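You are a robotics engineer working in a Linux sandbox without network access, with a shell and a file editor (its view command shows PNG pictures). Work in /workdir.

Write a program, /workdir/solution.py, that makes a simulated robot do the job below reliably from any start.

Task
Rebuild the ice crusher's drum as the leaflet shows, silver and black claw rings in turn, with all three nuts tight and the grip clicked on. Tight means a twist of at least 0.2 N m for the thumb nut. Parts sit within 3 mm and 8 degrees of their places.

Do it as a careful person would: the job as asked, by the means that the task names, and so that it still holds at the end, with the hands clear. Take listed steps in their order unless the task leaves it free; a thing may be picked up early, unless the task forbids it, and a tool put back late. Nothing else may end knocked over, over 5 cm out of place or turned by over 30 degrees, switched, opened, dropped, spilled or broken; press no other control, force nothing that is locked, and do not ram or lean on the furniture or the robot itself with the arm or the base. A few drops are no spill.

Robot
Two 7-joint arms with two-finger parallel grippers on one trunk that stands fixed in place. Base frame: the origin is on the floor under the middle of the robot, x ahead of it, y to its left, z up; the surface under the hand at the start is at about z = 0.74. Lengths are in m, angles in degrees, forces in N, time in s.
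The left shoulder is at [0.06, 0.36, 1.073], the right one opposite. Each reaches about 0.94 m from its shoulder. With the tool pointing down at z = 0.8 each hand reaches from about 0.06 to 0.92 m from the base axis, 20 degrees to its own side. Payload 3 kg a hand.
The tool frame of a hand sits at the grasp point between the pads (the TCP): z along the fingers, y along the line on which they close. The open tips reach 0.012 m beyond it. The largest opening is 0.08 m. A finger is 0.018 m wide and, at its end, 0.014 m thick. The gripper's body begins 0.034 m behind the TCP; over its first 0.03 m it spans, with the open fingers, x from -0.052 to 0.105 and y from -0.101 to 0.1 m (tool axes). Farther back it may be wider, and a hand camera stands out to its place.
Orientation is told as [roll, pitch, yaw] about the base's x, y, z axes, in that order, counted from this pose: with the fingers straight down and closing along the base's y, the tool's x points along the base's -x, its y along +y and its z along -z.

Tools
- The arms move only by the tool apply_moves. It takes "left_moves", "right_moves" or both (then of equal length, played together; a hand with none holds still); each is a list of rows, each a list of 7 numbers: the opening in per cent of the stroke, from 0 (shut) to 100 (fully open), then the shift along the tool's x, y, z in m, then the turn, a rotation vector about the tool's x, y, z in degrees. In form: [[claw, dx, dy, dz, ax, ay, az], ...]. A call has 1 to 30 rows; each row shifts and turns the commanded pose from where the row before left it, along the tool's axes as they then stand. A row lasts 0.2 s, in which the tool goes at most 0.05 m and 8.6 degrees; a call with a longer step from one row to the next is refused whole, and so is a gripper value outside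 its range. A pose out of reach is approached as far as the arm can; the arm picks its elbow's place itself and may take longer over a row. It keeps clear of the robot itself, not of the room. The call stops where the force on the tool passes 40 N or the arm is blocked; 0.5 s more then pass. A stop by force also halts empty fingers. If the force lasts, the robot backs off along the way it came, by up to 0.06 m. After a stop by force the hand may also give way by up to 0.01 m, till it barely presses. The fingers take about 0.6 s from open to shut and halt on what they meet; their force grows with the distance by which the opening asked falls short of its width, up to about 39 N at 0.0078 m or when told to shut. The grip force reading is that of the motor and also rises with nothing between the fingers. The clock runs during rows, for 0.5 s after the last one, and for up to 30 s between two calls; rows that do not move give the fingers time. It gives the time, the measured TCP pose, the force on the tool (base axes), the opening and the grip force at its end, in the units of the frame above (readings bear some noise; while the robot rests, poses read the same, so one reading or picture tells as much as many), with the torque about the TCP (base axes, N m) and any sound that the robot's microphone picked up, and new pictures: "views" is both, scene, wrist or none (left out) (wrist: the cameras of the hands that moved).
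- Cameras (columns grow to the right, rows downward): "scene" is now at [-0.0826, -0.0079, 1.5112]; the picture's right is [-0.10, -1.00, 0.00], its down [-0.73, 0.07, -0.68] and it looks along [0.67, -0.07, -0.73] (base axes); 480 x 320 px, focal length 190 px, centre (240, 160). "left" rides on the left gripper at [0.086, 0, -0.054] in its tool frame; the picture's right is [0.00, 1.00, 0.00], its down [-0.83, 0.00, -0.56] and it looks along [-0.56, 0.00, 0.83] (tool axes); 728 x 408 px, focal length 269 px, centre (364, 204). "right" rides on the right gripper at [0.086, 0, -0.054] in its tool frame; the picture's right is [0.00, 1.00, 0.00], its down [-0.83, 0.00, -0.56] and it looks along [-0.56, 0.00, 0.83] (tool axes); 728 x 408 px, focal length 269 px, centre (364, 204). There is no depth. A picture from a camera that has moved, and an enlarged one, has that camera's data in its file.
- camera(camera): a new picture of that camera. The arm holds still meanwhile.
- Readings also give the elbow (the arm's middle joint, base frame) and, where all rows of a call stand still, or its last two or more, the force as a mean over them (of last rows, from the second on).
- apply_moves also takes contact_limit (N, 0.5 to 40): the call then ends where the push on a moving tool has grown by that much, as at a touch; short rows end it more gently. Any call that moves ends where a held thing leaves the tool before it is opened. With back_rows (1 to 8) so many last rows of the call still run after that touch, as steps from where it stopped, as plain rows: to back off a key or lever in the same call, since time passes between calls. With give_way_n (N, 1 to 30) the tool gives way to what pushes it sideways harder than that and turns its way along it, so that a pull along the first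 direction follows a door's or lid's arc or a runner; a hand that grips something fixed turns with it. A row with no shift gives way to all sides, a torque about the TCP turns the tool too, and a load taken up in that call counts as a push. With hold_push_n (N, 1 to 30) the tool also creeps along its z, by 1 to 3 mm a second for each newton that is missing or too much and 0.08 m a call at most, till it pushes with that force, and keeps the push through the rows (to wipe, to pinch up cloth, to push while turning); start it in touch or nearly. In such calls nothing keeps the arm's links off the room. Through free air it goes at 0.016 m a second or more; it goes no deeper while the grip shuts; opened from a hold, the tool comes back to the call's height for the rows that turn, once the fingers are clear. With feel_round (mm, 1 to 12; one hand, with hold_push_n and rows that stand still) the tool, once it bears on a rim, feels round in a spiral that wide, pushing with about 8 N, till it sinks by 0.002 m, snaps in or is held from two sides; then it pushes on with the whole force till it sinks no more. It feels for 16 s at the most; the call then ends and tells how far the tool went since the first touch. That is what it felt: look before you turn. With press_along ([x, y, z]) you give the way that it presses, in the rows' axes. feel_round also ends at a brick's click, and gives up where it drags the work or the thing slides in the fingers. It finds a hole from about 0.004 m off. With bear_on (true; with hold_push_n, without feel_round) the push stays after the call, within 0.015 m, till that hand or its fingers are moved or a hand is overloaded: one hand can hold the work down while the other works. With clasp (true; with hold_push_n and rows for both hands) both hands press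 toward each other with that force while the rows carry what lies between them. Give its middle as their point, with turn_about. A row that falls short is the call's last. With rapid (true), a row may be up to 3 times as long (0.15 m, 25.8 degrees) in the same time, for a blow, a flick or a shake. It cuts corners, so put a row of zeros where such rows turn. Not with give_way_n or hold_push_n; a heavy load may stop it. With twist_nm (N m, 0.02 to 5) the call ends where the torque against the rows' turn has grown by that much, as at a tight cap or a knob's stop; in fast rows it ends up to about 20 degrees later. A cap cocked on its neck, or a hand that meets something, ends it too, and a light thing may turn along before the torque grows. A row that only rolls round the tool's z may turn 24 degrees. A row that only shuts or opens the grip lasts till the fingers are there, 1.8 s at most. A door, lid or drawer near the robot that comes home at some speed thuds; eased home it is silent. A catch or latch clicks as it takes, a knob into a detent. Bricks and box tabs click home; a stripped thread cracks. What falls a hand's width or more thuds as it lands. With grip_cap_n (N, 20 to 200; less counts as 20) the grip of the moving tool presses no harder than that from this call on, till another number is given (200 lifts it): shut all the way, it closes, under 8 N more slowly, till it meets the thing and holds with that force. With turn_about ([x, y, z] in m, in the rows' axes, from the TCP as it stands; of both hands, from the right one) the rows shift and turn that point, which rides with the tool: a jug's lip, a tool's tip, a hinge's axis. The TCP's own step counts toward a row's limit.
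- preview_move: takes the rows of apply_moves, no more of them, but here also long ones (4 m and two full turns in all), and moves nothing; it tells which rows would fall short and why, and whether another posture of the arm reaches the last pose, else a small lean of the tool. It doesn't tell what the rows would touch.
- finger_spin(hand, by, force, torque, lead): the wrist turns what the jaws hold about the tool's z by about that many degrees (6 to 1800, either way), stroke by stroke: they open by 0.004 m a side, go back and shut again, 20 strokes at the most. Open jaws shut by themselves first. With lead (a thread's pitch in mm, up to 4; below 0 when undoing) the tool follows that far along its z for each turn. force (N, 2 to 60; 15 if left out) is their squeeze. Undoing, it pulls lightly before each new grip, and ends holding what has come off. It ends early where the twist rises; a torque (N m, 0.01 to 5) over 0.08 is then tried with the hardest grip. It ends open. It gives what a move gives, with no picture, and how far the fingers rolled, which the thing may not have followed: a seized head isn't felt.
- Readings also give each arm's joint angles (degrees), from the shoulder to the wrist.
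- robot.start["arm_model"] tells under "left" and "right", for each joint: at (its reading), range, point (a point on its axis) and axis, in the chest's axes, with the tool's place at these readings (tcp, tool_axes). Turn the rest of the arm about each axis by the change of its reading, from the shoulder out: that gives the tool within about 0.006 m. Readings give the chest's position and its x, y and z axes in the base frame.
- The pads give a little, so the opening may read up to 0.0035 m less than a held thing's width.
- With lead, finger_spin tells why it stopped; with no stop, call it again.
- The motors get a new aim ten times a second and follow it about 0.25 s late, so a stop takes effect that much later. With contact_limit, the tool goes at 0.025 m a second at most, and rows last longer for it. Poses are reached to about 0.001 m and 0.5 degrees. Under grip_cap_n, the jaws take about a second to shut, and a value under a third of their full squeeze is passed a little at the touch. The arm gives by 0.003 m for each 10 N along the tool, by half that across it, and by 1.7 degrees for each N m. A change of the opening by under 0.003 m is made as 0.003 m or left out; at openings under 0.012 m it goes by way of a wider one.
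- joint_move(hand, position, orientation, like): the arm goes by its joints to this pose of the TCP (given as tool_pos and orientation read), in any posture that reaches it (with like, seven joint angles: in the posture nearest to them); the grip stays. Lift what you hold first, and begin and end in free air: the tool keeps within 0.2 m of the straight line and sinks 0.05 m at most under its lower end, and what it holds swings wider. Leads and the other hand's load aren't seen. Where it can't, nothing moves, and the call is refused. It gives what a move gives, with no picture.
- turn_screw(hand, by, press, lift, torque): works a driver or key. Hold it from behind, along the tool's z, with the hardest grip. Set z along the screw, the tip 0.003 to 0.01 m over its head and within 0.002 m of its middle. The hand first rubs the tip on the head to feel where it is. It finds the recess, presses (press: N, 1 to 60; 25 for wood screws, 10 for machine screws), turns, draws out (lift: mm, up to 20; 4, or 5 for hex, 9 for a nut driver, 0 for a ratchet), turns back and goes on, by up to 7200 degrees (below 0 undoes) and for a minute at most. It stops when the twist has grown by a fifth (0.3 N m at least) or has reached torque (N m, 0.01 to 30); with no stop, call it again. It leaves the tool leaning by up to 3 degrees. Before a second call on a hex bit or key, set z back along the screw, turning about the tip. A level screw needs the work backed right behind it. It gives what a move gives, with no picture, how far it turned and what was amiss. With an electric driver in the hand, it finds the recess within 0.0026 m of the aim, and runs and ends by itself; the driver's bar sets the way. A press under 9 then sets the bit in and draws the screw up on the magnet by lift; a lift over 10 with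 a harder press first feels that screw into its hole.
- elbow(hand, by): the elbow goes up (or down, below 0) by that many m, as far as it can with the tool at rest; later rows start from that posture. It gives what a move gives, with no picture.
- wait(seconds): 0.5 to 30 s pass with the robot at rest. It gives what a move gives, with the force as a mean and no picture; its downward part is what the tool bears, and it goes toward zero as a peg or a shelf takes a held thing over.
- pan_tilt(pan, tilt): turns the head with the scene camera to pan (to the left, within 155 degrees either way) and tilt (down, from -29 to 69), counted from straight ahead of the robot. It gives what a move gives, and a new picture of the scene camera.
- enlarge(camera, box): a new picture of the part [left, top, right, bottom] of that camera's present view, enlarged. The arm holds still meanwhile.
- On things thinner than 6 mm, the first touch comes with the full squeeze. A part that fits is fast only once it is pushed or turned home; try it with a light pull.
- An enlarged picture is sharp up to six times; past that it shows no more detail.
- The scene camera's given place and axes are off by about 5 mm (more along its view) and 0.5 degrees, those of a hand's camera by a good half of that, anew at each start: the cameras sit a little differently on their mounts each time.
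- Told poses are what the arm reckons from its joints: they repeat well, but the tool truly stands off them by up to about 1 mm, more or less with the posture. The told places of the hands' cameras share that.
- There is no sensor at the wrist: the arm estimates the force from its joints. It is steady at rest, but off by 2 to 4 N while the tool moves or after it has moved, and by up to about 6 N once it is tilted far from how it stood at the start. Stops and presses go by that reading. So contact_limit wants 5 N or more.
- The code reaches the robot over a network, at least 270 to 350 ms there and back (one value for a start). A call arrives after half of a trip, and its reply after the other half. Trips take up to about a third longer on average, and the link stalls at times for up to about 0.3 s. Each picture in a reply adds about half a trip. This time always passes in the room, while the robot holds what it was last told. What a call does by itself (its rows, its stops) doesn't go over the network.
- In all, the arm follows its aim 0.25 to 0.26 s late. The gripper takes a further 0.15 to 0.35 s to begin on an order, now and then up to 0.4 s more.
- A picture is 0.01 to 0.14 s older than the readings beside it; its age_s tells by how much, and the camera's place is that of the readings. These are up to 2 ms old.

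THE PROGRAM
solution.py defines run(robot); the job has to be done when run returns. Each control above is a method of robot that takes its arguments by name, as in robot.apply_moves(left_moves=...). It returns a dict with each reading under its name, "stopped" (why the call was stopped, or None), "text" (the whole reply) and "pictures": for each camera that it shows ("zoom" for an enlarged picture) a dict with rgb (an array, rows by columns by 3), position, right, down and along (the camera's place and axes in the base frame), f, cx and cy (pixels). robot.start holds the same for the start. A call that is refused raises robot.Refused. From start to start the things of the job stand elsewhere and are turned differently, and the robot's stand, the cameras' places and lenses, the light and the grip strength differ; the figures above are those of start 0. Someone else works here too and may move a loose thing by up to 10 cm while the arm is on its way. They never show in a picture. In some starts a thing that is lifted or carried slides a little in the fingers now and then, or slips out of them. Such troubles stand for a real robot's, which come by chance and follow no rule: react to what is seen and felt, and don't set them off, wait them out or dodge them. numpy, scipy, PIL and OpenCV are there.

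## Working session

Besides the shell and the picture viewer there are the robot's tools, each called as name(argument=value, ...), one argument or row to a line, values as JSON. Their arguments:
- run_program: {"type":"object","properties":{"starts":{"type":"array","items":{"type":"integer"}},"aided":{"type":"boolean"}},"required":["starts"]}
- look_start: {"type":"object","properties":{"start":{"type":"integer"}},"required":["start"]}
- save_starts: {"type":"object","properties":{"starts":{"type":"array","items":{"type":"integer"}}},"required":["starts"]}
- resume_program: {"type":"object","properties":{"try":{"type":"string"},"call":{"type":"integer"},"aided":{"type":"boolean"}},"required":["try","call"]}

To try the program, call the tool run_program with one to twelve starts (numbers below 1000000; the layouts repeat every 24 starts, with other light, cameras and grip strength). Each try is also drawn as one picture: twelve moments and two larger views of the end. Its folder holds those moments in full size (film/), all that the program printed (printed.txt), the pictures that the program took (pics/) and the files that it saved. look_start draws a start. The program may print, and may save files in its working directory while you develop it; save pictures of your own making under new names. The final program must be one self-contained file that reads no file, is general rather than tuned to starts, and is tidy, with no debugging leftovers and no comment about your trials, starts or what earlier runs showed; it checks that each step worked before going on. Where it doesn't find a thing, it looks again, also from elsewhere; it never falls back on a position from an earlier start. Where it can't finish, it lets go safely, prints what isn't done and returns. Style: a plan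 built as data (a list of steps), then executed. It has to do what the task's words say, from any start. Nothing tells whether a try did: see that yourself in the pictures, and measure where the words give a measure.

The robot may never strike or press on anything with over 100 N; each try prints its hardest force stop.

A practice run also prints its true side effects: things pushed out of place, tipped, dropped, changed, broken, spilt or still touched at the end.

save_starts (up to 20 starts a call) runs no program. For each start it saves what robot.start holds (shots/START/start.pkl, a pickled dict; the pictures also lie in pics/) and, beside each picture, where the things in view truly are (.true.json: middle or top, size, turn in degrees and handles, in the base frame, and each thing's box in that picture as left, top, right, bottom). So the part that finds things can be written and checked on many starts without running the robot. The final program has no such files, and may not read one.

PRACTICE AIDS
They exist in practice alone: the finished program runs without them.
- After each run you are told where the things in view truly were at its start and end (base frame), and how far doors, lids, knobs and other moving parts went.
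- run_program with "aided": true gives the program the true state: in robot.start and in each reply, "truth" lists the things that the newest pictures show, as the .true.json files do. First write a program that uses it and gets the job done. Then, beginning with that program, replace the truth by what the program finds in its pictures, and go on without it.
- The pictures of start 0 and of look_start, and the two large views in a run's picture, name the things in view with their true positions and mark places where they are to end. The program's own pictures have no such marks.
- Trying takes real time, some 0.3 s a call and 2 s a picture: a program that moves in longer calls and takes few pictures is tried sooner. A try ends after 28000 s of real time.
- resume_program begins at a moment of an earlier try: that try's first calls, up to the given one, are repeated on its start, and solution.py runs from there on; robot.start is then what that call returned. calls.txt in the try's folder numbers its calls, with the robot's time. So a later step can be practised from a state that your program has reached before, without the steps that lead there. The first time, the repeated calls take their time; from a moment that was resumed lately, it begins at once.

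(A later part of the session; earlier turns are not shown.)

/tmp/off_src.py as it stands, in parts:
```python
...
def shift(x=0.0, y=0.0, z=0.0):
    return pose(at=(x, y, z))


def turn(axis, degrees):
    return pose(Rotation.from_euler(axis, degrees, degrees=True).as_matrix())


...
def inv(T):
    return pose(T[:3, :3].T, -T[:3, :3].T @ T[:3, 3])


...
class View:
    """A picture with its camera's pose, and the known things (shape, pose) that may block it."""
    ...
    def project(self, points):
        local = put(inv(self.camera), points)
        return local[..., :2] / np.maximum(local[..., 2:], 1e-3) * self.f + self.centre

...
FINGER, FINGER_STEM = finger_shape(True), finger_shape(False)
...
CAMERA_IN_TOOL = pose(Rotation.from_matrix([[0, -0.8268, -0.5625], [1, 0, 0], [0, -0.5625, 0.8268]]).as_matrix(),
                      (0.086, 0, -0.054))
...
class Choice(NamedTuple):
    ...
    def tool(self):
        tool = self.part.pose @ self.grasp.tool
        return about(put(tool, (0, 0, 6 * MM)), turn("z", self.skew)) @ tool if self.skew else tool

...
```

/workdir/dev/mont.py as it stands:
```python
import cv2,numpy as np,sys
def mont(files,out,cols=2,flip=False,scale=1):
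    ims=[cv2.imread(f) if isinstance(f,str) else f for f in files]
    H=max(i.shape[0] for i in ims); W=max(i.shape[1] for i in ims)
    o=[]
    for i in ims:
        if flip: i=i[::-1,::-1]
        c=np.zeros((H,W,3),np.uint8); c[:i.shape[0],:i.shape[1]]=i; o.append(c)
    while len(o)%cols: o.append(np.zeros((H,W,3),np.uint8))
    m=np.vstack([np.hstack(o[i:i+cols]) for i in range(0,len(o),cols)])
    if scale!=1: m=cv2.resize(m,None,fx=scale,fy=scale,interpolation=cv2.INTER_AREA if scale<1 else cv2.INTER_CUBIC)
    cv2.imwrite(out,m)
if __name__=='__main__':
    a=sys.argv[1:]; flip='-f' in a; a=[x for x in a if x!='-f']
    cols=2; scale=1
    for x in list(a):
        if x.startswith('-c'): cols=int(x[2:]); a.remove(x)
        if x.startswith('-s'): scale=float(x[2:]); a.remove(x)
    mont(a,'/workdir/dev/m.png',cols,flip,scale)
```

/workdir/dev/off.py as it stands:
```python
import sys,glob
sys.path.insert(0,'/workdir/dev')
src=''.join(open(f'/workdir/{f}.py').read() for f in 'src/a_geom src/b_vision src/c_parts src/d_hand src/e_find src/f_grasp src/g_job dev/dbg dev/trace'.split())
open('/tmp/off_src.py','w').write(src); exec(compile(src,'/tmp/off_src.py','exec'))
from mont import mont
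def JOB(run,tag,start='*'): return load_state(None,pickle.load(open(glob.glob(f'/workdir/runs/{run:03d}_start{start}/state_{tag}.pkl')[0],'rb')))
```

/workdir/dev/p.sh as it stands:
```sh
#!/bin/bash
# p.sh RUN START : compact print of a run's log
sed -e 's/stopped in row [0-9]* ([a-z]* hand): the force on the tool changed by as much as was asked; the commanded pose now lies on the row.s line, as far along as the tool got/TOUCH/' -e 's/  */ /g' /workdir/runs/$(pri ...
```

run_program(
  starts=[1,3,2,6,7,10],
  aided=true,
)

```text
start 1: the program crashed; ended at 430 s after 203 calls; force stops 0; side effects: none; picture: runs/027_start1/film.png
truly, at the start (base frame, m): silver claw ring middle [0.616, 0.305, 0.759], turned -90.0 degrees; comb piece middle [0.612, -0.209, 0.759], turned -87.0 degrees; black claw ring middle [0.718, 0.205, 0.759], turned -73.0 degrees; comb piece middle [0.594, -0.324, 0.76], turned -35.0 degrees; silver claw ring middle [0.832, 0.313, 0.759], turned 79.0 degrees; comb piece middle [0.718, -0.209, 0.759], turned -92.0 degrees; black claw ring middle [0.606, 0.172, 0.759], turned 116.0 degrees; comb piece middle [0.507, -0.166, 0.747], turned 2.0 degrees; silver claw ring middle [0.818, 0.17, 0.759], turned -18.0 degrees; comb piece middle [0.822, -0.209, 0.759], turned -86.0 degrees; black claw ring middle [0.718, 0.305, 0.759], turned -5.0 degrees; comb piece middle [0.719, -0.299, 0.759], turned 55.0 degrees; top plate middle [0.813, -0.129, 0.757], turned -90.0 degrees; brass bush middle [0.668, -0.12, 0.763], turned 37.0 degrees; crank arm middle [0.633, 0.042, 0.767], turned 114.0 degrees; thumb nut middle [0.526, -0.008, 0.746], turned 113.0 degrees
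truly, at the end (base frame, m): silver claw ring middle [0.721, 0.147, 0.761], turned -176.0 degrees; comb piece middle [0.612, -0.209, 0.759], turned -87.0 degrees; black claw ring middle [0.718, 0.205, 0.759], turned -73.0 degrees; comb piece middle [0.594, -0.324, 0.76], turned -35.0 degrees; silver claw ring middle [0.737, 0.107, 0.759], turned 162.0 degrees; comb piece middle [0.718, -0.209, 0.759], turned -92.0 degrees; black claw ring middle [0.606, 0.172, 0.759], turned 116.0 degrees; comb piece middle [0.507, -0.166, 0.747], turned 2.0 degrees; silver claw ring middle [0.758, 0.015, 0.773], turned -90.0 degrees; comb piece middle [0.758, -0.021, 0.773], turned -90.0 degrees; black claw ring middle [0.733, 0.229, 0.768], turned -42.0 degrees; comb piece middle [0.719, -0.299, 0.759], turned 55.0 degrees; top plate middle [0.813, -0.128, 0.757], turned -90.0 degrees; brass bush middle [0.668, -0.12, 0.763], turned 37.0 degrees; crank arm middle [0.633, 0.042, 0.767], turned 114.0 degrees; thumb nut middle [0.526, -0.008, 0.746], turned 113.0 degrees
0 skew 0 w 26 open 38 crowd 0.0 
  inspect 0.82 [717.69 304.93 751.73  -0.05  -0.13  55.32] shade -2.33
DROP black ring 2 [728.03 228.29 937.06  -0.01  -0.55  17.42]
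   ! l 281s [728.1 228.3 955.9] F [-0.4 -1.9  3.2] w 79.6 heard: thud
survey 330s [756.12  15.43 766.32   0.01  -0.32 -89.95] top :42 bush:42 comb:37 cran:35 comb:29 ring:28 ringS:24 nut:20 comb:15 comb:14 comb:12 ring:7 nut:6 grip:4 ringS:-7 nut:-20 ringS:-23
  NEW ring [729.89 228.23 761.47  16.81  -0.65 138.58] 0.07
  NEW ring [719.94 148.91 768.05 169.97  -3.61   3.44] -0.08
  NEW ring [735.68 107.26 766.03 179.89   0.1  -18.21] -0.23
  COUNT 17 of 19
364s silver ring 1: left home at [816. 170. 771.] spin 13 [0. 0.] in part [ 0.  0. 18.] lean 0 skew 0 w 26 open 38 crowd 0.0 
  inspect 0.72 [817.43 169.72 752.28  -0.07  -0.1   42.79] shade 0.28
  inhand 0.80 [-0.85  0.54 -0.81  0.47 -0.05 -0.26] w 23.6
  base 0.76 [756.57  14.81 766.4   -0.03   0.   -90.3 ]
  on post at 87.1
  check 0.68 [ 0.14  0.3  -0.12  0.08 -0.09  0.56]
399s comb 1: right home at [ 798. -219.  771.] spin 4 [-0.  0.] in part [  0. -22.  19.] lean 0 skew 0 w 16 open 28 crowd 0.0 
  inspect 0.92 [ 821.46 -218.17  752.26   -0.19    0.28  -86.01] 
  inhand 0.44 [-1.12 -0.24 -0.09  0.34  2.42  0.35] w 16.4
  base 0.75 [756.43  16.55 765.32   0.04  -0.02 -90.05]
  inhand 0.82 [-0.25 -0.08  0.62 -0.19  2.23  0.38] w 16.4
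  on post at 84.6
  check 0.88 [-0.81 -0.16  1.06 -0.13  0.25  0.05]
Traceback (most recent call last):
  File "solution.py", line 2069, in run
    odd=sorted((p for p in pool if any(p is q for q in dropped)),key=lambda p:-(angle(p.pose[:3,2],UP)>8)-(np.linalg.norm(p.middle[:2]-job.base[:2,3])<0.11))[:2]
        ~~~~~~^^^^^^^^^^^^^^^^^^^^^^^^^^^^^^^^^^^^^^^^^^^^^^^^^^^^^^^^^^^^^^^^^^^^^^^^^^^^^^^^^^^^^^^^^^^^^^^^^^^^^^^^^^^^^^^^^^^^^^^^^^^^^^^^^^^^^^^^^^^^^^^
  File "solution.py", line 2069, in <lambda>
    odd=sorted((p for p in pool if any(p is q for q in dropped)),key=lambda p:-(angle(p.pose[:3,2],UP)>8)-(np.linalg.norm(p.middle[:2]-job.base[:2,3])<0.11))[:2]
                                                                              ^^^^^^^^^^^^^^^^^^^^^^^^^^^
TypeError: The numpy boolean negative, the `-` operator, is not supported, use the `~` operator or the logical_not function instead.

start 3: the program crashed; ended at 574 s after 246 calls; force stops 0; side effects: none; picture: runs/027_start3/film.png
truly, at the start (base frame, m): silver claw ring middle [0.512, 0.333, 0.757], turned -105.0 degrees; comb piece middle [0.545, -0.239, 0.759], turned -111.0 degrees; black claw ring middle [0.661, 0.251, 0.759], turned -178.0 degrees; comb piece middle [0.511, -0.327, 0.751], turned -123.0 degrees; silver claw ring middle [0.817, 0.308, 0.759], turned -167.0 degrees; comb piece middle [0.483, -0.01, 0.747], turned -131.0 degrees; black claw ring middle [0.554, 0.229, 0.759], turned 102.0 degrees; comb piece middle [0.641, -0.249, 0.759], turned -70.0 degrees; silver claw ring middle [0.763, 0.17, 0.759], turned -107.0 degrees; comb piece middle [0.738, -0.218, 0.759], turned 104.0 degrees; black claw ring middle [0.645, 0.346, 0.759], turned -37.0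 degrees; comb piece middle [0.774, -0.281, 0.759], turned -93.0 degrees; top plate middle [0.763, -0.129, 0.757], turned -90.0 degrees; brass bush middle [0.528, -0.157, 0.763], turned 173.0 degrees; crank arm middle [0.657, 0.113, 0.767], turned 157.0 degrees; thumb nut middle [0.461, -0.095, 0.746], turned 29.0 degrees
truly, at the end (base frame, m): silver claw ring middle [0.512, 0.333, 0.757], turned -105.0 degrees; comb piece middle [0.545, -0.239, 0.759], turned -111.0 degrees; black claw ring middle [0.661, 0.251, 0.759], turned -178.0 degrees; comb piece middle [0.511, -0.327, 0.751], turned -123.0 degrees; silver claw ring middle [0.642, -0.042, 0.763], turned 23.0 degrees; comb piece middle [0.483, -0.01, 0.747], turned -131.0 degrees; black claw ring middle [0.554, 0.229, 0.759], turned 102.0 degrees; comb piece middle [0.641, -0.249, 0.759], turned -70.0 degrees; silver claw ring middle [0.708, 0.015, 0.773], turned -150.0 degrees; comb piece middle [0.738, -0.218, 0.759], turned 104.0 degrees; black claw ring middle [0.646, 0.346, 0.759], turned -37.0 degrees; comb piece middle [0.708, -0.021, 0.78], turned -89.0 degrees; top plate middle [0.763, -0.129, 0.757], turned -90.0 degrees; brass bush middle [0.528, -0.157, 0.763], turned 173.0 degrees; crank arm middle [0.657, 0.113, 0.767], turned 157.0 degrees; thumb nut middle [0.461, -0.095, 0.746], turned 29.0 degrees
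skew 0 w 76 open 80 crowd 5.6 
  inspect 0.81 [708.96 -34.58 773.67  -5.29  -4.44 -89.92] 
425s comb 1: NO CHOICE
comb 1: there is no way to get at the comb
  base 0.72 [708.48  14.77 765.22  -0.17   0.01 -90.1 ]
  check 0.22 [  0.17  -0.13  95.49 -15.59  -0.98  -0.46]
442s comb 1: NO CHOICE
comb 1: there is no way to take the comb
  base 0.75 [708.71  14.83 765.5   -0.16  -0.   -90.1 ]
  check 0.22 [  0.41  -0.14  86.24  -2.64 -14.18   1.72]
462s comb 1: NO CHOICE
comb 1: there is no way to take the comb
  base 0.74 [708.56  14.6  765.73  -0.21   0.   -90.08]
  check 0.21 [  0.57  -0.48  93.56 -15.02  -1.76   0.01]
482s comb 1: right home at [710. -42. 791.] spin 89 [27.  5.] in part [11. -0. 17.] lean 30 skew 0 w 76 open 80 crowd 6.5 
  inspect 0.82 [708.91 -34.29 773.8   -5.24  -4.45 -89.96] 
501s comb 1: NO CHOICE
comb 1: there is no way to get at the comb
  base 0.74 [708.65  14.93 765.47  -0.13   0.02 -90.12]
  check 0.22 [  0.2   -0.28  95.43 -14.41   1.34  -1.  ]
519s comb 1: NO CHOICE
comb 1: there is no way to take the comb
  base 0.79 [708.63  14.95 765.77  -0.19   0.01 -90.1 ]
  check 0.24 [  0.72   0.24  94.48 -13.15   0.7   -0.74]
541s comb 1: right home at [710. -42. 792.] spin 89 [27.  5.] in part [11. -0. 17.] lean 30 skew 0 w 76 open 80 crowd 4.0 
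  inspect 0.74 [708.83 -34.49 773.66  -5.44  -4.37 -89.59] 
561s comb 1: NO CHOICE
comb 1: there is no way to get at the comb
STOPPED comb 1 failed 8 times
Traceback (most recent call last):
  File "solution.py", line 2069, in run
    odd=sorted((p for p in pool if any(p is q for q in dropped)),key=lambda p:-(angle(p.pose[:3,2],UP)>8)-(np.linalg.norm(p.middle[:2]-job.base[:2,3])<0.11))[:2]
        ~~~~~~^^^^^^^^^^^^^^^^^^^^^^^^^^^^^^^^^^^^^^^^^^^^^^^^^^^^^^^^^^^^^^^^^^^^^^^^^^^^^^^^^^^^^^^^^^^^^^^^^^^^^^^^^^^^^^^^^^^^^^^^^^^^^^^^^^^^^^^^^^^^^^^
  File "solution.py", line 2069, in <lambda>
    odd=sorted((p for p in pool if any(p is q for q in dropped)),key=lambda p:-(angle(p.pose[:3,2],UP)>8)-(np.linalg.norm(p.middle[:2]-job.base[:2,3])<0.11))[:2]
                                                                              ^^^^^^^^^^^^^^^^^^^^^^^^^^^
TypeError: The numpy boolean negative, the `-` operator, is not supported, use the `~` operator or the logical_not function instead.

start 2: the program crashed; ended at 427 s after 191 calls; force stops 0; side effects: drum claws was dropped, not set down; drum claws was dropped, not set down; drum claws was dropped, not set down; drum comb was dropped, not set down; picture: runs/027_start2/film.png
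truly, at the start (base frame, m): silver claw ring middle [0.548, 0.38, 0.759], turned 154.0 degrees; comb piece middle [0.52, -0.175, 0.76], turned 120.0 degrees; black claw ring middle [0.668, 0.255, 0.759], turned -73.0 degrees; comb piece middle [0.582, -0.073, 0.759], turned -94.0 degrees; silver claw ring middle [0.793, 0.393, 0.759], turned -120.0 degrees; comb piece middle [0.651, -0.148, 0.759], turned 9.0 degrees; black claw ring middle [0.549, 0.272, 0.759], turned -83.0 degrees; comb piece middle [0.681, -0.227, 0.759], turned 81.0 degrees; silver claw ring middle [0.77, 0.255, 0.759], turned -22.0 degrees; comb piece middle [0.772, -0.159, 0.759], turned -86.0 degrees; black claw ring middle [0.668, 0.355, 0.759], turned -5.0 degrees; comb piece middle [0.774, -0.231, 0.759], turned -93.0 degrees; top plate middle [0.763, -0.079, 0.757], turned -90.0 degrees; brass bush middle [0.596, -0.239, 0.763], turned -158.0 degrees; crank arm middle [0.504, 0.172, 0.765], turned 18.0 degrees; thumb nut middle [0.452, -0.012, 0.746], turned -102.0 degrees
truly, at the end (base frame, m): silver claw ring middle [0.548, 0.38, 0.759], turned 154.0 degrees; comb piece middle [0.519, -0.175, 0.76], turned 120.0 degrees; black claw ring middle [0.666, 0.254, 0.759], turned -73.0 degrees; comb piece middle [0.582, -0.073, 0.759], turned -94.0 degrees; silver claw ring middle [0.669, 0.064, 0.774], turned -119.0 degrees; comb piece middle [0.651, -0.148, 0.759], turned 9.0 degrees; black claw ring middle [0.549, 0.272, 0.759], turned -83.0 degrees; comb piece middle [0.682, -0.237, 0.759], turned 100.0 degrees; silver claw ring middle [0.708, 0.065, 0.785], turned -30.0 degrees; comb piece middle [0.772, -0.159, 0.759], turned -86.0 degrees; black claw ring middle [0.667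, 0.355, 0.759], turned -5.0 degrees; comb piece middle [0.774, -0.231, 0.759], turned -93.0 degrees; top plate middle [0.763, -0.079, 0.757], turned -90.0 degrees; brass bush middle [0.596, -0.239, 0.763], turned -158.0 degrees; crank arm middle [0.504, 0.172, 0.764], turned 18.0 degrees; thumb nut middle [0.452, -0.012, 0.746], turned -102.0 degrees
1 110.3   -6.02   1.9   -0.12]
silver ring 1: it is not on its seat
  base 0.80 [708.35  64.39 764.84   0.13   0.01 -89.99]
  check 0.27 [  1.09  -0.56 109.29  -0.95  -1.71  -1.8 ]
308s silver ring 1: NO CHOICE
silver ring 1: there is no way to take the ring
  base 0.83 [708.34  64.42 764.78   0.12   0.   -89.98]
  check 0.25 [  0.94  -0.33 135.75  -1.39  -7.29  -3.25]
326s silver ring 1: NO CHOICE
silver ring 1: there is no way to take the ring
  base 0.81 [708.31  64.13 765.02   0.14  -0.02 -89.95]
  check 0.24 [  0.48   0.4  115.96  -1.34   1.06   0.16]
344s silver ring 1: NO CHOICE
silver ring 1: there is no way to take the ring
  base 0.82 [708.28  64.23 764.98   0.12  -0.01 -89.97]
  check 0.26 [  0.41  -1.27 115.95  -1.09 -16.51  -0.59]
361s silver ring 1: NO CHOICE
silver ring 1: there is no way to take the ring
  base 0.81 [708.32  64.2  764.81   0.15   0.   -90.  ]
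  check 0.25 [  0.08   0.5  135.28  -5.86  -2.06   0.74]
379s silver ring 1: NO CHOICE
silver ring 1: there is no way to take the ring
  base 0.82 [708.22  64.2  764.87   0.11   0.02 -90.  ]
  check 0.23 [ -1.21  -0.11 105.6    0.29   3.35   2.96]
397s silver ring 1: NO CHOICE
silver ring 1: there is no way to take the ring
  base 0.80 [708.24  64.17 764.91   0.12  -0.01 -89.98]
  check 0.25 [  0.98  -0.78 105.9   -1.83   7.36  -1.04]
414s silver ring 1: NO CHOICE
silver ring 1: there is no way to take the ring
STOPPED silver ring 1 failed 8 times
Traceback (most recent call last):
  File "solution.py", line 2069, in run
    odd=sorted((p for p in pool if any(p is q for q in dropped)),key=lambda p:-(angle(p.pose[:3,2],UP)>8)-(np.linalg.norm(p.middle[:2]-job.base[:2,3])<0.11))[:2]
        ~~~~~~^^^^^^^^^^^^^^^^^^^^^^^^^^^^^^^^^^^^^^^^^^^^^^^^^^^^^^^^^^^^^^^^^^^^^^^^^^^^^^^^^^^^^^^^^^^^^^^^^^^^^^^^^^^^^^^^^^^^^^^^^^^^^^^^^^^^^^^^^^^^^^^
  File "solution.py", line 2069, in <lambda>
    odd=sorted((p for p in pool if any(p is q for q in dropped)),key=lambda p:-(angle(p.pose[:3,2],UP)>8)-(np.linalg.norm(p.middle[:2]-job.base[:2,3])<0.11))[:2]
                                                                              ^^^^^^^^^^^^^^^^^^^^^^^^^^^
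TypeError: The numpy boolean negative, the `-` operator, is not supported, use the `~` operator or the logical_not function instead.

start 6: the program crashed; ended at 638 s after 295 calls; force stops 0; side effects: none; picture: runs/027_start6/film.png
truly, at the start (base frame, m): silver claw ring middle [0.554, 0.258, 0.759], turned -74.0 degrees; comb piece middle [0.529, -0.261, 0.759], turned -93.0 degrees; black claw ring middle [0.668, 0.155, 0.759], turned -73.0 degrees; comb piece middle [0.564, -0.331, 0.759], turned -94.0 degrees; silver claw ring middle [0.764, 0.284, 0.759], turned -20.0 degrees; comb piece middle [0.668, -0.259, 0.759], turned -92.0 degrees; black claw ring middle [0.527, 0.138, 0.759], turned -7.0 degrees; comb piece middle [0.668, -0.331, 0.759], turned -88.0 degrees; silver claw ring middle [0.77, 0.155, 0.759], turned -22.0 degrees; comb piece middle [0.772, -0.259, 0.759], turned -86.0 degrees; black claw ring middle [0.668, 0.255, 0.759], turned -5.0 degrees; comb piece middle [0.776, -0.363, 0.759], turned 168.0 degrees; top plate middle [0.763, -0.179, 0.757], turned -90.0 degrees; brass bush middle [0.553, -0.21, 0.763], turned -175.0 degrees; crank arm middle [0.727, 0.064, 0.767], turned -177.0 degrees; thumb nut middle [0.511, -0.05, 0.753], turned -110.0 degrees
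truly, at the end (base frame, m): silver claw ring middle [0.554, 0.258, 0.759], turned -74.0 degrees; comb piece middle [0.529, -0.261, 0.759], turned -93.0 degrees; black claw ring middle [0.668, 0.155, 0.759], turned -73.0 degrees; comb piece middle [0.564, -0.331, 0.759], turned -94.0 degrees; silver claw ring middle [0.764, 0.284, 0.759], turned -20.0 degrees; comb piece middle [0.708, -0.07, 0.783], turned -89.0 degrees; black claw ring middle [0.527, 0.138, 0.759], turned -7.0 degrees; comb piece middle [0.643, -0.015, 0.765], turned 38.0 degrees; silver claw ring middle [0.708, -0.035, 0.773], turned -32.0 degrees; comb piece middle [0.772, -0.259, 0.759], turned -86.0 degrees; black claw ring middle [0.668, 0.255, 0.759], turned -5.0 degrees; comb piece middle [0.776, -0.362, 0.759], turned 168.0 degrees; top plate middle [0.763, -0.178, 0.757], turned -90.0 degrees; brass bush middle [0.553, -0.21, 0.763], turned -175.0 degrees; crank arm middle [0.727, 0.064, 0.767], turned -177.0 degrees; thumb nut middle [0.691, -0.096, 0.772], turned 127.0 degrees
n part [11. -0. 17.] lean 30 skew 0 w 76 open 80 crowd 1.2 
  inspect 0.85 [708.46 -81.55 776.85  -4.7   -4.4  -89.28] 
  inhand 0.90 [ 0.78  0.3  -0.58 -0.07 -0.13  0.1 ] w 74.1
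  base 0.83 [708.93 -33.1  765.46   0.12   0.01 -89.69]
   ! r 529s [707.9 -90.7 887.8] F [-1.2  3.1  0.7] w 74.1 TOUCH
   push 10 {} [707.9 -90.7 887.8] -> [708.3 -90.9 872. ] [-3.1  1.5  2.2] 
   ! r 538s [709.3 -90.9 795.8] F [-1.9 -0.5  2.4] w 74.1 TOUCH
  inhand 0.59 [ 0.13  0.27 -0.36 -0.02  0.74 -0.08] w 74.1
  on post at 12.7
  check 0.23 [-0.44  0.13 74.39 -0.05 12.07  0.05]
comb 1: it is not on its seat
  base 0.72 [708.78 -32.24 765.78   0.14  -0.07 -89.63]
  check 0.25 [  0.32   0.05  77.3  -12.38   1.13   0.74]
559s comb 1: right home at [710. -89. 796.] spin 90 [26.  3.] in part [11. -0. 17.] lean 30 skew 0 w 76 open 80 crowd 5.3 
  inspect 0.88 [708.48 -81.55 776.82  -3.83  -4.8  -89.38] 
  inhand 0.90 [ 1.27  0.53 -0.3   0.28 -1.75  0.02] w 74.1
  base 0.80 [708.6  -33.52 765.41   0.13  -0.04 -89.75]
   ! r 601s [708.6 -91.3 795.6] F [-2.8  1.2  1.7] w 74.1 TOUCH
  inhand 0.61 [ 0.18  0.37 -0.44  0.04  0.96  0.1 ] w 74.1
  on post at 12.5
  check 0.24 [  0.87   0.15 105.21   0.47   5.61   0.06]
comb 1: it is not on its seat
  base 0.72 [708.57 -32.31 765.88   0.12  -0.05 -89.74]
  check 0.26 [  0.2    0.39  71.53 -12.84   0.89   0.64]
622s comb 1: NO CHOICE
comb 1: there is no way to take the comb
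STOPPED comb 1 failed 8 times
Traceback (most recent call last):
  File "solution.py", line 2069, in run
    odd=sorted((p for p in pool if any(p is q for q in dropped)),key=lambda p:-(angle(p.pose[:3,2],UP)>8)-(np.linalg.norm(p.middle[:2]-job.base[:2,3])<0.11))[:2]
        ~~~~~~^^^^^^^^^^^^^^^^^^^^^^^^^^^^^^^^^^^^^^^^^^^^^^^^^^^^^^^^^^^^^^^^^^^^^^^^^^^^^^^^^^^^^^^^^^^^^^^^^^^^^^^^^^^^^^^^^^^^^^^^^^^^^^^^^^^^^^^^^^^^^^^
  File "solution.py", line 2069, in <lambda>
    odd=sorted((p for p in pool if any(p is q for q in dropped)),key=lambda p:-(angle(p.pose[:3,2],UP)>8)-(np.linalg.norm(p.middle[:2]-job.base[:2,3])<0.11))[:2]
                                                                              ^^^^^^^^^^^^^^^^^^^^^^^^^^^
TypeError: The numpy boolean negative, the `-` operator, is not supported, use the `~` operator or the logical_not function instead.

start 7: the program crashed; ended at 471 s after 216 calls; force stops 0; side effects: none; picture: runs/027_start7/film.png
truly, at the start (base frame, m): silver claw ring middle [0.599, 0.218, 0.759], turned 158.0 degrees; comb piece middle [0.568, -0.103, 0.759], turned -62.0 degrees; black claw ring middle [0.718, 0.105, 0.759], turned -73.0 degrees; comb piece middle [0.53, -0.38, 0.747], turned 96.0 degrees; silver claw ring middle [0.873, 0.222, 0.758], turned 163.0 degrees; comb piece middle [0.512, -0.279, 0.747], turned 8.0 degrees; black claw ring middle [0.625, 0.081, 0.759], turned 99.0 degrees; comb piece middle [0.643, -0.391, 0.759], turned 62.0 degrees; silver claw ring middle [0.82, 0.105, 0.759], turned -22.0 degrees; comb piece middle [0.822, -0.309, 0.759], turned -86.0 degrees; black claw ring middle [0.718, 0.205, 0.759], turned -5.0 degrees; comb piece middle [0.759, -0.414, 0.759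], turned 85.0 degrees; top plate middle [0.813, -0.229, 0.757], turned -90.0 degrees; brass bush middle [0.65, -0.174, 0.763], turned 10.0 degrees; crank arm middle [0.639, -0.013, 0.767], turned -29.0 degrees; thumb nut middle [0.69, -0.294, 0.758], turned -71.0 degrees
truly, at the end (base frame, m): silver claw ring middle [0.601, 0.22, 0.759], turned 158.0 degrees; comb piece middle [0.568, -0.103, 0.759], turned -62.0 degrees; black claw ring middle [0.718, 0.105, 0.759], turned -73.0 degrees; comb piece middle [0.53, -0.38, 0.747], turned 96.0 degrees; silver claw ring middle [0.873, 0.222, 0.758], turned 163.0 degrees; comb piece middle [0.512, -0.279, 0.747], turned 8.0 degrees; black claw ring middle [0.625, 0.081, 0.759], turned 99.0 degrees; comb piece middle [0.643, -0.391, 0.759], turned 62.0 degrees; silver claw ring middle [0.758, -0.085, 0.786], turned -29.0 degrees; comb piece middle [0.822, -0.309, 0.759], turned -86.0 degrees; black claw ring middle [0.718, 0.205, 0.759], turned -5.0 degrees; comb piece middle [0.722, -0.079, 0.773], turned -30.0 degrees; top plate middle [0.813, -0.229, 0.757], turned -90.0 degrees; brass bush middle [0.65, -0.174, 0.763], turned 10.0 degrees; crank arm middle [0.637, -0.015, 0.767], turned -24.0 degrees; thumb nut middle [0.69, -0.294, 0.758], turned -71.0 degrees
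5 116.07   2.24 -14.04   1.  ]
silver ring 1: it is not on its seat
  base 0.83 [759.56 -84.95 764.52  -0.01   0.07 -89.9 ]
  check 0.27 [  0.77  -1.17 109.43  -2.39   4.09  -0.55]
358s silver ring 1: NO CHOICE
silver ring 1: there is no way to take the ring
  base 0.83 [759.45 -85.06 764.18   0.02   0.06 -89.92]
  check 0.28 [  0.96  -0.28 113.08  -7.93  -0.85  -2.85]
375s silver ring 1: NO CHOICE
silver ring 1: there is no way to take the ring
  base 0.83 [759.57 -85.1  764.51   0.02   0.04 -89.89]
  check 0.29 [  0.77  -0.19 110.     1.36   8.06  -1.12]
392s silver ring 1: NO CHOICE
silver ring 1: there is no way to take the ring
  base 0.85 [759.44 -85.08 764.42   0.01   0.04 -89.88]
  check 0.27 [  0.83  -0.5  106.49   0.63   4.47  -1.57]
409s silver ring 1: NO CHOICE
silver ring 1: there is no way to take the ring
  base 0.81 [759.44 -84.91 764.36  -0.04   0.05 -89.9 ]
  check 0.29 [  0.63  -1.56 115.15   4.79  -0.55  -1.57]
425s silver ring 1: NO CHOICE
silver ring 1: there is no way to take the ring
  base 0.83 [759.55 -84.91 764.4    0.06   0.05 -89.93]
  check 0.31 [  0.71  -0.17 107.8   -8.59  -0.95  -2.6 ]
442s silver ring 1: NO CHOICE
silver ring 1: there is no way to take the ring
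  base 0.82 [759.44 -84.97 764.43  -0.05   0.06 -89.91]
  check 0.30 [  0.65  -0.61 116.56  12.18  -1.24  -1.59]
458s silver ring 1: NO CHOICE
silver ring 1: there is no way to take the ring
STOPPED silver ring 1 failed 8 times
Traceback (most recent call last):
  File "solution.py", line 2069, in run
    odd=sorted((p for p in pool if any(p is q for q in dropped)),key=lambda p:-(angle(p.pose[:3,2],UP)>8)-(np.linalg.norm(p.middle[:2]-job.base[:2,3])<0.11))[:2]
        ~~~~~~^^^^^^^^^^^^^^^^^^^^^^^^^^^^^^^^^^^^^^^^^^^^^^^^^^^^^^^^^^^^^^^^^^^^^^^^^^^^^^^^^^^^^^^^^^^^^^^^^^^^^^^^^^^^^^^^^^^^^^^^^^^^^^^^^^^^^^^^^^^^^^^
  File "solution.py", line 2069, in <lambda>
    odd=sorted((p for p in pool if any(p is q for q in dropped)),key=lambda p:-(angle(p.pose[:3,2],UP)>8)-(np.linalg.norm(p.middle[:2]-job.base[:2,3])<0.11))[:2]
                                                                              ^^^^^^^^^^^^^^^^^^^^^^^^^^^
TypeError: The numpy boolean negative, the `-` operator, is not supported, use the `~` operator or the logical_not function instead.

start 10: the program crashed; ended at 329 s after 166 calls; force stops 0; side effects: none; picture: runs/027_start10/film.png
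truly, at the start (base frame, m): silver claw ring middle [0.559, 0.396, 0.759], turned -22.0 degrees; comb piece middle [0.47, -0.275, 0.747], turned -48.0 degrees; black claw ring middle [0.642, 0.187, 0.759], turned 177.0 degrees; comb piece middle [0.455, -0.144, 0.747], turned 68.0 degrees; silver claw ring middle [0.763, 0.397, 0.759], turned -107.0 degrees; comb piece middle [0.668, -0.159, 0.759], turned -92.0 degrees; black claw ring middle [0.536, 0.267, 0.759], turned -76.0 degrees; comb piece middle [0.62, -0.258, 0.759], turned -49.0 degrees; silver claw ring middle [0.743, 0.178, 0.759], turned 80.0 degrees; comb piece middle [0.772, -0.159, 0.759], turned -86.0 degrees; black claw ring middle [0.725, 0.281, 0.759], turned 175.0 degrees; comb piece middle [0.774, -0.231, 0.759], turned -93.0 degrees; top plate middle [0.763, -0.078, 0.757], turned -90.0 degrees; brass bush middle [0.692, -0.088, 0.763], turned 44.0 degrees; crank arm middle [0.55, 0.099, 0.767], turned -168.0 degrees; thumb nut middle [0.535, -0.146, 0.758], turned 161.0 degrees
truly, at the end (base frame, m): silver claw ring middle [0.559, 0.396, 0.759], turned -22.0 degrees; comb piece middle [0.47, -0.275, 0.747], turned -48.0 degrees; black claw ring middle [0.642, 0.187, 0.759], turned 177.0 degrees; comb piece middle [0.455, -0.144, 0.747], turned 68.0 degrees; silver claw ring middle [0.763, 0.397, 0.759], turned -107.0 degrees; comb piece middle [0.669, -0.159, 0.759], turned -90.0 degrees; black claw ring middle [0.536, 0.267, 0.759], turned -76.0 degrees; comb piece middle [0.639, -0.182, 0.772], turned -29.0 degrees; silver claw ring middle [0.708, 0.065, 0.773], turned 92.0 degrees; comb piece middle [0.708, 0.029, 0.773], turned -90.0 degrees; black claw ring middle [0.725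, 0.281, 0.759], turned 175.0 degrees; comb piece middle [0.774, -0.231, 0.759], turned -93.0 degrees; top plate middle [0.763, -0.078, 0.757], turned -90.0 degrees; brass bush middle [0.692, -0.088, 0.763], turned 44.0 degrees; crank arm middle [0.55, 0.099, 0.767], turned -168.0 degrees; thumb nut middle [0.535, -0.146, 0.758], turned 161.0 degrees
5. 772.] spin 68 [0. 0.] in part [ 0.  0. 20.] lean 0 skew 0 w 26 open 38 crowd 0.0 
  inspect 0.76 [558.66 394.02 751.21   0.08  -0.05  37.89] shade -0.54
DROP silver ring 1 [559.45 394.3  936.08   0.09  -0.12  37.93]
   ! l 187s [558.9 393.8 955.2] F [-1.5 -0.8 -0.6] w 80.1 heard: thud
survey 233s [707.41  63.91 766.1    0.08  -0.02 -89.88] top :40 bush:35 comb:35 ringS:33 cran:30 nut:29 ringS:25 ringS:24 ring:22 comb:21 comb:20 ring:20 ring:19 grip:18 comb:17 nut:16 nut:12 comb:0
  NEW ring [742.33 176.54 752.04   0.07   0.    80.24] 0.33
  NEW ring [558.03 394.26 752.06   0.04  -0.09  38.18] 0.24
  COUNT 18 of 19
267s silver ring 1: left home at [742. 177. 771.] spin -70 [0. 0.] in part [ 0.  0. 19.] lean 0 skew 0 w 26 open 38 crowd 0.0 
  inspect 0.71 [742.78 176.52 750.99  -0.05  -0.08  80.18] shade 0.26
  inhand 0.78 [-0.09  0.08  0.63 -0.   -0.28  0.07] w 23.5
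  base 0.74 [707.36  64.07 765.21   0.05   0.01 -89.65]
  on post at 85.6
  check 0.72 [ 0.3  -0.03  0.24  0.04  0.03  2.01]
299s comb 1: right home at [ 750. -172.  771.] spin 4 [-0. -0.] in part [  0. -22.  19.] lean 0 skew 0 w 16 open 28 crowd 0.0 
  inspect 0.83 [ 771.55 -171.51  752.24   -0.24    0.36  -85.91] 
  inhand 0.85 [-1.59 -0.26 -0.54 -1.34 -0.19 -1.33] w 16.3
  base 0.78 [706.96  63.46 765.48   0.06   0.   -89.93]
  inhand 0.81 [ 0.17 -0.02 -0.12 -0.37 -0.88  0.1 ] w 16.3
  on post at 89.0
  check 0.87 [-0.31 -0.24  0.86 -0.2   0.28 -0.37]
Traceback (most recent call last):
  File "solution.py", line 2069, in run
    odd=sorted((p for p in pool if any(p is q for q in dropped)),key=lambda p:-(angle(p.pose[:3,2],UP)>8)-(np.linalg.norm(p.middle[:2]-job.base[:2,3])<0.11))[:2]
        ~~~~~~^^^^^^^^^^^^^^^^^^^^^^^^^^^^^^^^^^^^^^^^^^^^^^^^^^^^^^^^^^^^^^^^^^^^^^^^^^^^^^^^^^^^^^^^^^^^^^^^^^^^^^^^^^^^^^^^^^^^^^^^^^^^^^^^^^^^^^^^^^^^^^^
  File "solution.py", line 2069, in <lambda>
    odd=sorted((p for p in pool if any(p is q for q in dropped)),key=lambda p:-(angle(p.pose[:3,2],UP)>8)-(np.linalg.norm(p.middle[:2]-job.base[:2,3])<0.11))[:2]
                                                                              ^^^^^^^^^^^^^^^^^^^^^^^^^^^
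TypeError: The numpy boolean negative, the `-` operator, is not supported, use the `~` operator or the logical_not function instead.
```

```bash
cd /workdir; dev/p.sh 27 1 170 | sed -n 3,26p; echo =====; dev/p.sh 27 3 170 | sed -n 3,24p; for s in 2 3 6 7 10; do echo == $s; dev/p.sh 27 $s 120 | grep "DROP\|TROUBLE\|NEW\|COUNT\|heard\|over at\|left the"; done
```

```text
survey 60s [756.82 16.14 766.53 0.35 0.19 -89.64] comb:38 top :33 comb:33 ringS:32 ring:32 bush:32 ringS:31 ringS:28 cran:26 comb:24 nut:23 ring:21 nut:20 ring:17 comb:14
60s grip: NO CHOICE
 inspect 0.71 [757.35 14.36 766.4 0.34 -0.13 -89.95] 
 inhand 0.83 [-0.82 -0.55 -0.18 0.06 0.22 0.04] w 8.3
108s holds base [757.59 14.91 786.19 0.02 0.01 -89.89] [ -1.4 -1.4 -12.7]
 inhand 0.77 [-0.2 -0.09 0.34 -0.07 -0.17 -0.32] w 8.3
 ! l 119s [461.7 125.7 875.2] F [-0.5 -0.9 -9.7] w 8.3 TOUCH
122s set down base [ 462.89 125.1 754. 0. 0. -119.97] tool [461.1 126.1 934.7 -0.1 -0.2 -30.1]
122s grip: left aside at [845. -3. 770.] spin 147 [-16. -25.] in part [ 0. 6. 10.] lean 60 skew 15 w 22 open 35 crowd 0.2 
 inspect 0.69 [ 854.18 -10.66 763.21 89.47 2.01 -136.42] 
 inhand 0.80 [-0.43 0.27 -1.2 0.24 -1.2 -1.14] w 21.1
 ! l 159s [615.9 -43.8 769.6] F [-2.4 -2.3 2.1] w 21.1 TOUCH
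162s set down grip [619.86 -36.69 763. 90. 0. -28.74] tool [ 600.7 -69.4 821. 0. 30.2 -119.9]
 inspect 0.83 [ 461.97 125.41 753.57 -0.12 -0.12 -120.02] 
 inhand 0.76 [-1.1 -0.52 0.27 -0.09 0.05 -0.06] w 8.3
178s holds base [ 462.92 125.28 774.24 -0.26 0.07 -119.97] [ -0.7 0.4 -14.2]
 inhand 0.68 [-0.02 0.13 0.19 0.07 -0.6 -0.09] w 8.3
 inhand 0.74 [ 0.05 -0.11 0.07 -0.1 -0.58 0.1 ] w 8.3
195s renested [757.7 13.68 766.59 0. 0. -89.99]
TAKE ring [830.24 312.83 752.11 0.17 0.09 79.22]
195s silver ring 1: left home at [830. 313. 772.] spin -131 [-0. 0.] in part [ 0. 0. 20.] lean 0 skew 0 w 26 open 38 crowd 0.1 
 inspect 0.73 [832.12 312.78 752.36 0.05 -0.04 79.06] shade 0.80
DROP silver ring 1 [757.83 39.98 938.94 0. -0.13 150.16]
 ! l 217s [758.7 40.2 957.5] F [-0.2 -0.2 3.4] w 79.9 heard: thud
=====
survey 55s [708.96 15.65 766.15 -0.15 0.02 -90.06] ringS:37 nut:36 bush:35 top :32 ring:32 comb:27 nut:26 comb:25 ring:24 comb:23 cran:20 ring:19 ringS:14 comb:14 nut:13 
55s grip: right aside at [797. -45. 774.] spin 30 [-0. -0.] in part [-0. 11. 20.] lean 90 skew -30 w 40 open 69 crowd 4.7 
 inspect 0.65 [780.05 -35.71 762.7 90.13 19.89 60.2 ] 
 inhand 0.30 [ 2.12 -1.44 -0.04 4.7 26.38 3.66] w 42.1
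 ! r 109s [ 619.5 -151.8 775.1] F [-0.3 0.7 -0.3] w 42.1 TOUCH
112s set down grip [ 605.22 -140.85 763. 90. 0. 28.57] tool [ 619.4 -152.4 834.6 0.1 0.1 30.1]
TAKE ring [645.39 346.76 752.04 0.06 0.06 24.12]
116s black ring 2: left home at [645. 347. 772.] spin 84 [0. 0.] in part [ 0. 0. 20.] lean 0 skew 0 w 26 open 38 crowd 1.3 
 inspect 0.80 [646.01 346.26 750.8 0.15 -0.05 23.7 ] shade -2.50
DROP black ring 2 [645.91 346.46 936.08 0.15 -0.05 23.7 ]
 ! l 133s [645.8 346. 954.7] F [-2. -0.3 0.5] w 79.8 heard: thud
TAKE ring [816.48 308.9 752.48 0.85 0. 72.8 ]
140s silver ring 1: left home at [817. 309. 771.] spin -17 [0. 1.] in part [ 0. 0. 18.] lean 0 skew 0 w 26 open 38 crowd 0.0 
 inspect 0.77 [816.63 308.1 751.36 4.25 0.39 72.82] shade 0.14
DROP silver ring 1 [682.16 -7.63 938.56 0.05 0.19 29.89]
 ! l 161s [682.7 -8. 956.7] F [-0.6 0.1 0.2] w 80.0 heard: thud
TAKE comb [ 773.79 -291.89 752.23 0.33 0.22 -92.91]
168s comb 1: right home at [ 752. -291. 771.] spin -3 [ 0. -0.] in part [ 0. -22. 19.] lean 0 skew 0 w 16 open 28 crowd 0.0 
 inspect 0.85 [ 772.89 -292.19 752.46 -0.59 0.29 -93.1 ] 
DROP comb 1 [ 773.71 -292.51 936.16 -0.52 0.21 -93.1 ]
 ! r 186s [ 751.9 -290.9 954.9] F [-0.8 0.2 -2. ] w 80.0 heard: thud
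TAKE nut [ 459.82 -148.29 740.03 0.11 -0.09 -0. ]
== 2
DROP black ring 2 [667.57 254.13 937. -0.16 -0.06 47.21]
 ! l 104s [667.3 253.6 955. ] F [-0.8 -0.7 0.8] w 79.4 heard: thud
DROP comb 1 [ 681.72 -225.27 940.78 0.05 0. 96.29]
 ! r 128s [ 709.6 -222.1 955.1] F [ 0.4 -0.1 -1.8] w 80.0 heard: thud
DROP black ring 2 [666.87 354.83 936.53 -0.21 -0.14 55.17]
 ! l 153s [667. 355. 954.7] F [-0.7 -1.6 0.6] w 79.4 heard: thud
DROP silver ring 1 [675.99 39.58 937.62 0.08 0.3 -90.33]
 NEW ring [666.62 253.54 752.03 0.04 -0.03 47.47] 0.25
 NEW ring [667.28 354.73 752.05 -0.09 0.02 55.63] 0.24
 NEW comb [ 679.7 -228.23 752.04 0. 0.26 99.48] 0.23
 NEW nut [511.33 -34.37 744.23 19.66 0. -69.8 ] 0.01
 COUNT 18 of 19
== 3
DROP black ring 2 [645.91 346.46 936.08 0.15 -0.05 23.7 ]
 ! l 133s [645.8 346. 954.7] F [-2. -0.3 0.5] w 79.8 heard: thud
DROP silver ring 1 [682.16 -7.63 938.56 0.05 0.19 29.89]
 ! l 161s [682.7 -8. 956.7] F [-0.6 0.1 0.2] w 80.0 heard: thud
DROP comb 1 [ 773.71 -292.51 936.16 -0.52 0.21 -93.1 ]
 ! r 186s [ 751.9 -290.9 954.9] F [-0.8 0.2 -2. ] w 80.0 heard: thud
DROP first rod nut [753. -29.78 938.13 -0.08 0.48 14.7 ]
 ! r 212s [753. -30.4 952.2] F [-1.5 -0.6 0.1] w 80.0 heard: thud
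 NEW ring [515.25 334.55 751.53 16.97 -13.7 -47.96] 0.24
 NEW ring [645.71 347.17 752.1 -0.08 0.15 23.93] 0.15
 NEW comb [ 776.09 -292.44 752.14 0.2 0.01 -92.9 ] 0.07
 NEW ring [640.35 -41.82 769.33 163.12 -9.66 86.88] -0.06
 NEW nut [810.69 -19.19 762.92 57.34 0. 86.04] -0.61
 COUNT 19 of 19
== 6
DROP bush [ 553.64 -209.1 905.73 0.13 -0.19 -0. ]
 ! r 100s [ 553.4 -208.8 916.7] F [-1.1 1.6 1.1] w 79.6 heard: thud
DROP first rod nut [726.27 -82.32 938.87 0.02 0.35 150.17]
DROP black ring 2 [526.92 137.61 937.07 0.05 -0.12 52.92]
 ! l 165s [526.8 137.1 954.6] F [-0.7 0.6 0.8] w 80.0 heard: thud
DROP comb 1 [685.15 -78.83 937.86 0.25 -0.18 -89.81]
 NEW bush [ 553.43 -208.22 761.03 -0.11 -0.13 0. ] 0.26
 NEW grip [622.42 62.6 762.73 86.81 0. 166.19] 0.18
 NEW ring [526.85 138.08 752.03 0.03 0.04 53.44] 0.08
 COUNT 17 of 19
== 7
DROP comb 1 [ 732.12 -129. 938.31 0.03 -0.19 -89.52]
 ! r 132s [600.4 218.5 955.8] F [-0.1 1.8 0.4] w 0.0 heard: thud stopped in row 4 (right hand): the held thing left the 
DROP silver ring 1 [600.92 218.38 937.92 0.04 -0.01 37.81]
142s grip: left over at [797. 179. 766.] spin -54 [1. 1.] in part [ 0. 3. 12.] lean 90 skew 0 w 22 open 34 crowd 0.0 
149s grip: left over at [788. 192. 768.] spin -55 [0. 0.] in part [ 0. 5. 12.] lean 90 skew 0 w 22 open 34 crowd 0.0 
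DROP grip [741.65 12.47 939.02 -0.07 0.21 60.23]
 ! r 209s [741.5 12.4 975.7] F [-1.2 2. 0.9] w 79.9 heard: thud
DROP crank [675.15 -32.58 940.32 0.02 0.15 -28.8 ]
 ! r 236s [675.4 -32.9 955.1] F [0.1 0.4 0. ] w 79.9 heard: thud
 NEW ring [601.27 220.35 752.05 0.01 0.09 38.08] 0.36
 NEW crank [673.49 -30.54 752.04 -0.09 0.18 -23.65] 0.26
 NEW grip [742.42 13.24 752.07 0.05 -0.42 -0. ] 0.23
 COUNT 17 of 19
== 10
DROP comb 1 [ 666.95 -172.18 859.19 -0.25 0.29 -92.01]
 ! r 102s [ 644.7 -171.3 877.9] F [ 1.6 -0.6 -1.2] w 79.4 heard: thud
DROP silver ring 1 [743.25 176.36 936.25 0.09 0.06 80.22]
 ! l 127s [743.2 176.5 954.5] F [-2.5 -1.6 1.4] w 79.9 heard: thud
TROUBLE comb 1 the comb is not where it was seen
DROP silver ring 1 [559.45 394.3 936.08 0.09 -0.12 37.93]
 ! l 187s [558.9 393.8 955.2] F [-1.5 -0.8 -0.6] w 80.1 heard: thud
 NEW ring [742.33 176.54 752.04 0.07 0. 80.24] 0.33
 NEW ring [558.03 394.26 752.06 0.04 -0.09 38.18] 0.24
 COUNT 18 of 19
```

```bash
cd /workdir/dev && cat > t36.py <<'E'
from off import *
def VS(f):
    D=pickle.load(open(f,'rb')); vs=[]
    for png,cam,told,f_,c in D['views']:
        v=View.__new__(View); v.rgb=cv2.imdecode(png,1); v.camera,v.told,v.f,v.centre=cam,told,f_,c; v.size=np.array(v.rgb.shape[1::-1]); v.tool=told@inv(CAMERA_IN_TOOL)
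        v.blocks=[(FINGER,v.tool@turn('z',a)@shift(y=0.04)) for a in (0,180)]; vs.append(v)
    return vs,D
if __name__=='__main__':
  ims=[]
  for s in (2,3,6,7):
    vs,D=VS(sorted(glob.glob(f'../runs/027_start{s}/*views.pkl'))[-1]); b=D['state']['base'][:3,3]
    for k in (3,4,12,14):
        v=vs[k]; c=v.project(b+(0,0,0.02)).astype(int); im=cv2.copyMakeBorder(v.rgb[...,::-1],200,200,200,200,0)[c[1]+200-75:c[1]+200+75,c[0]+200-100:c[0]+200+100]
        ims.append(im)
  mont(ims,'m.png',4,scale=2)
E
python3 t36.py
```

```text
(no output)
```

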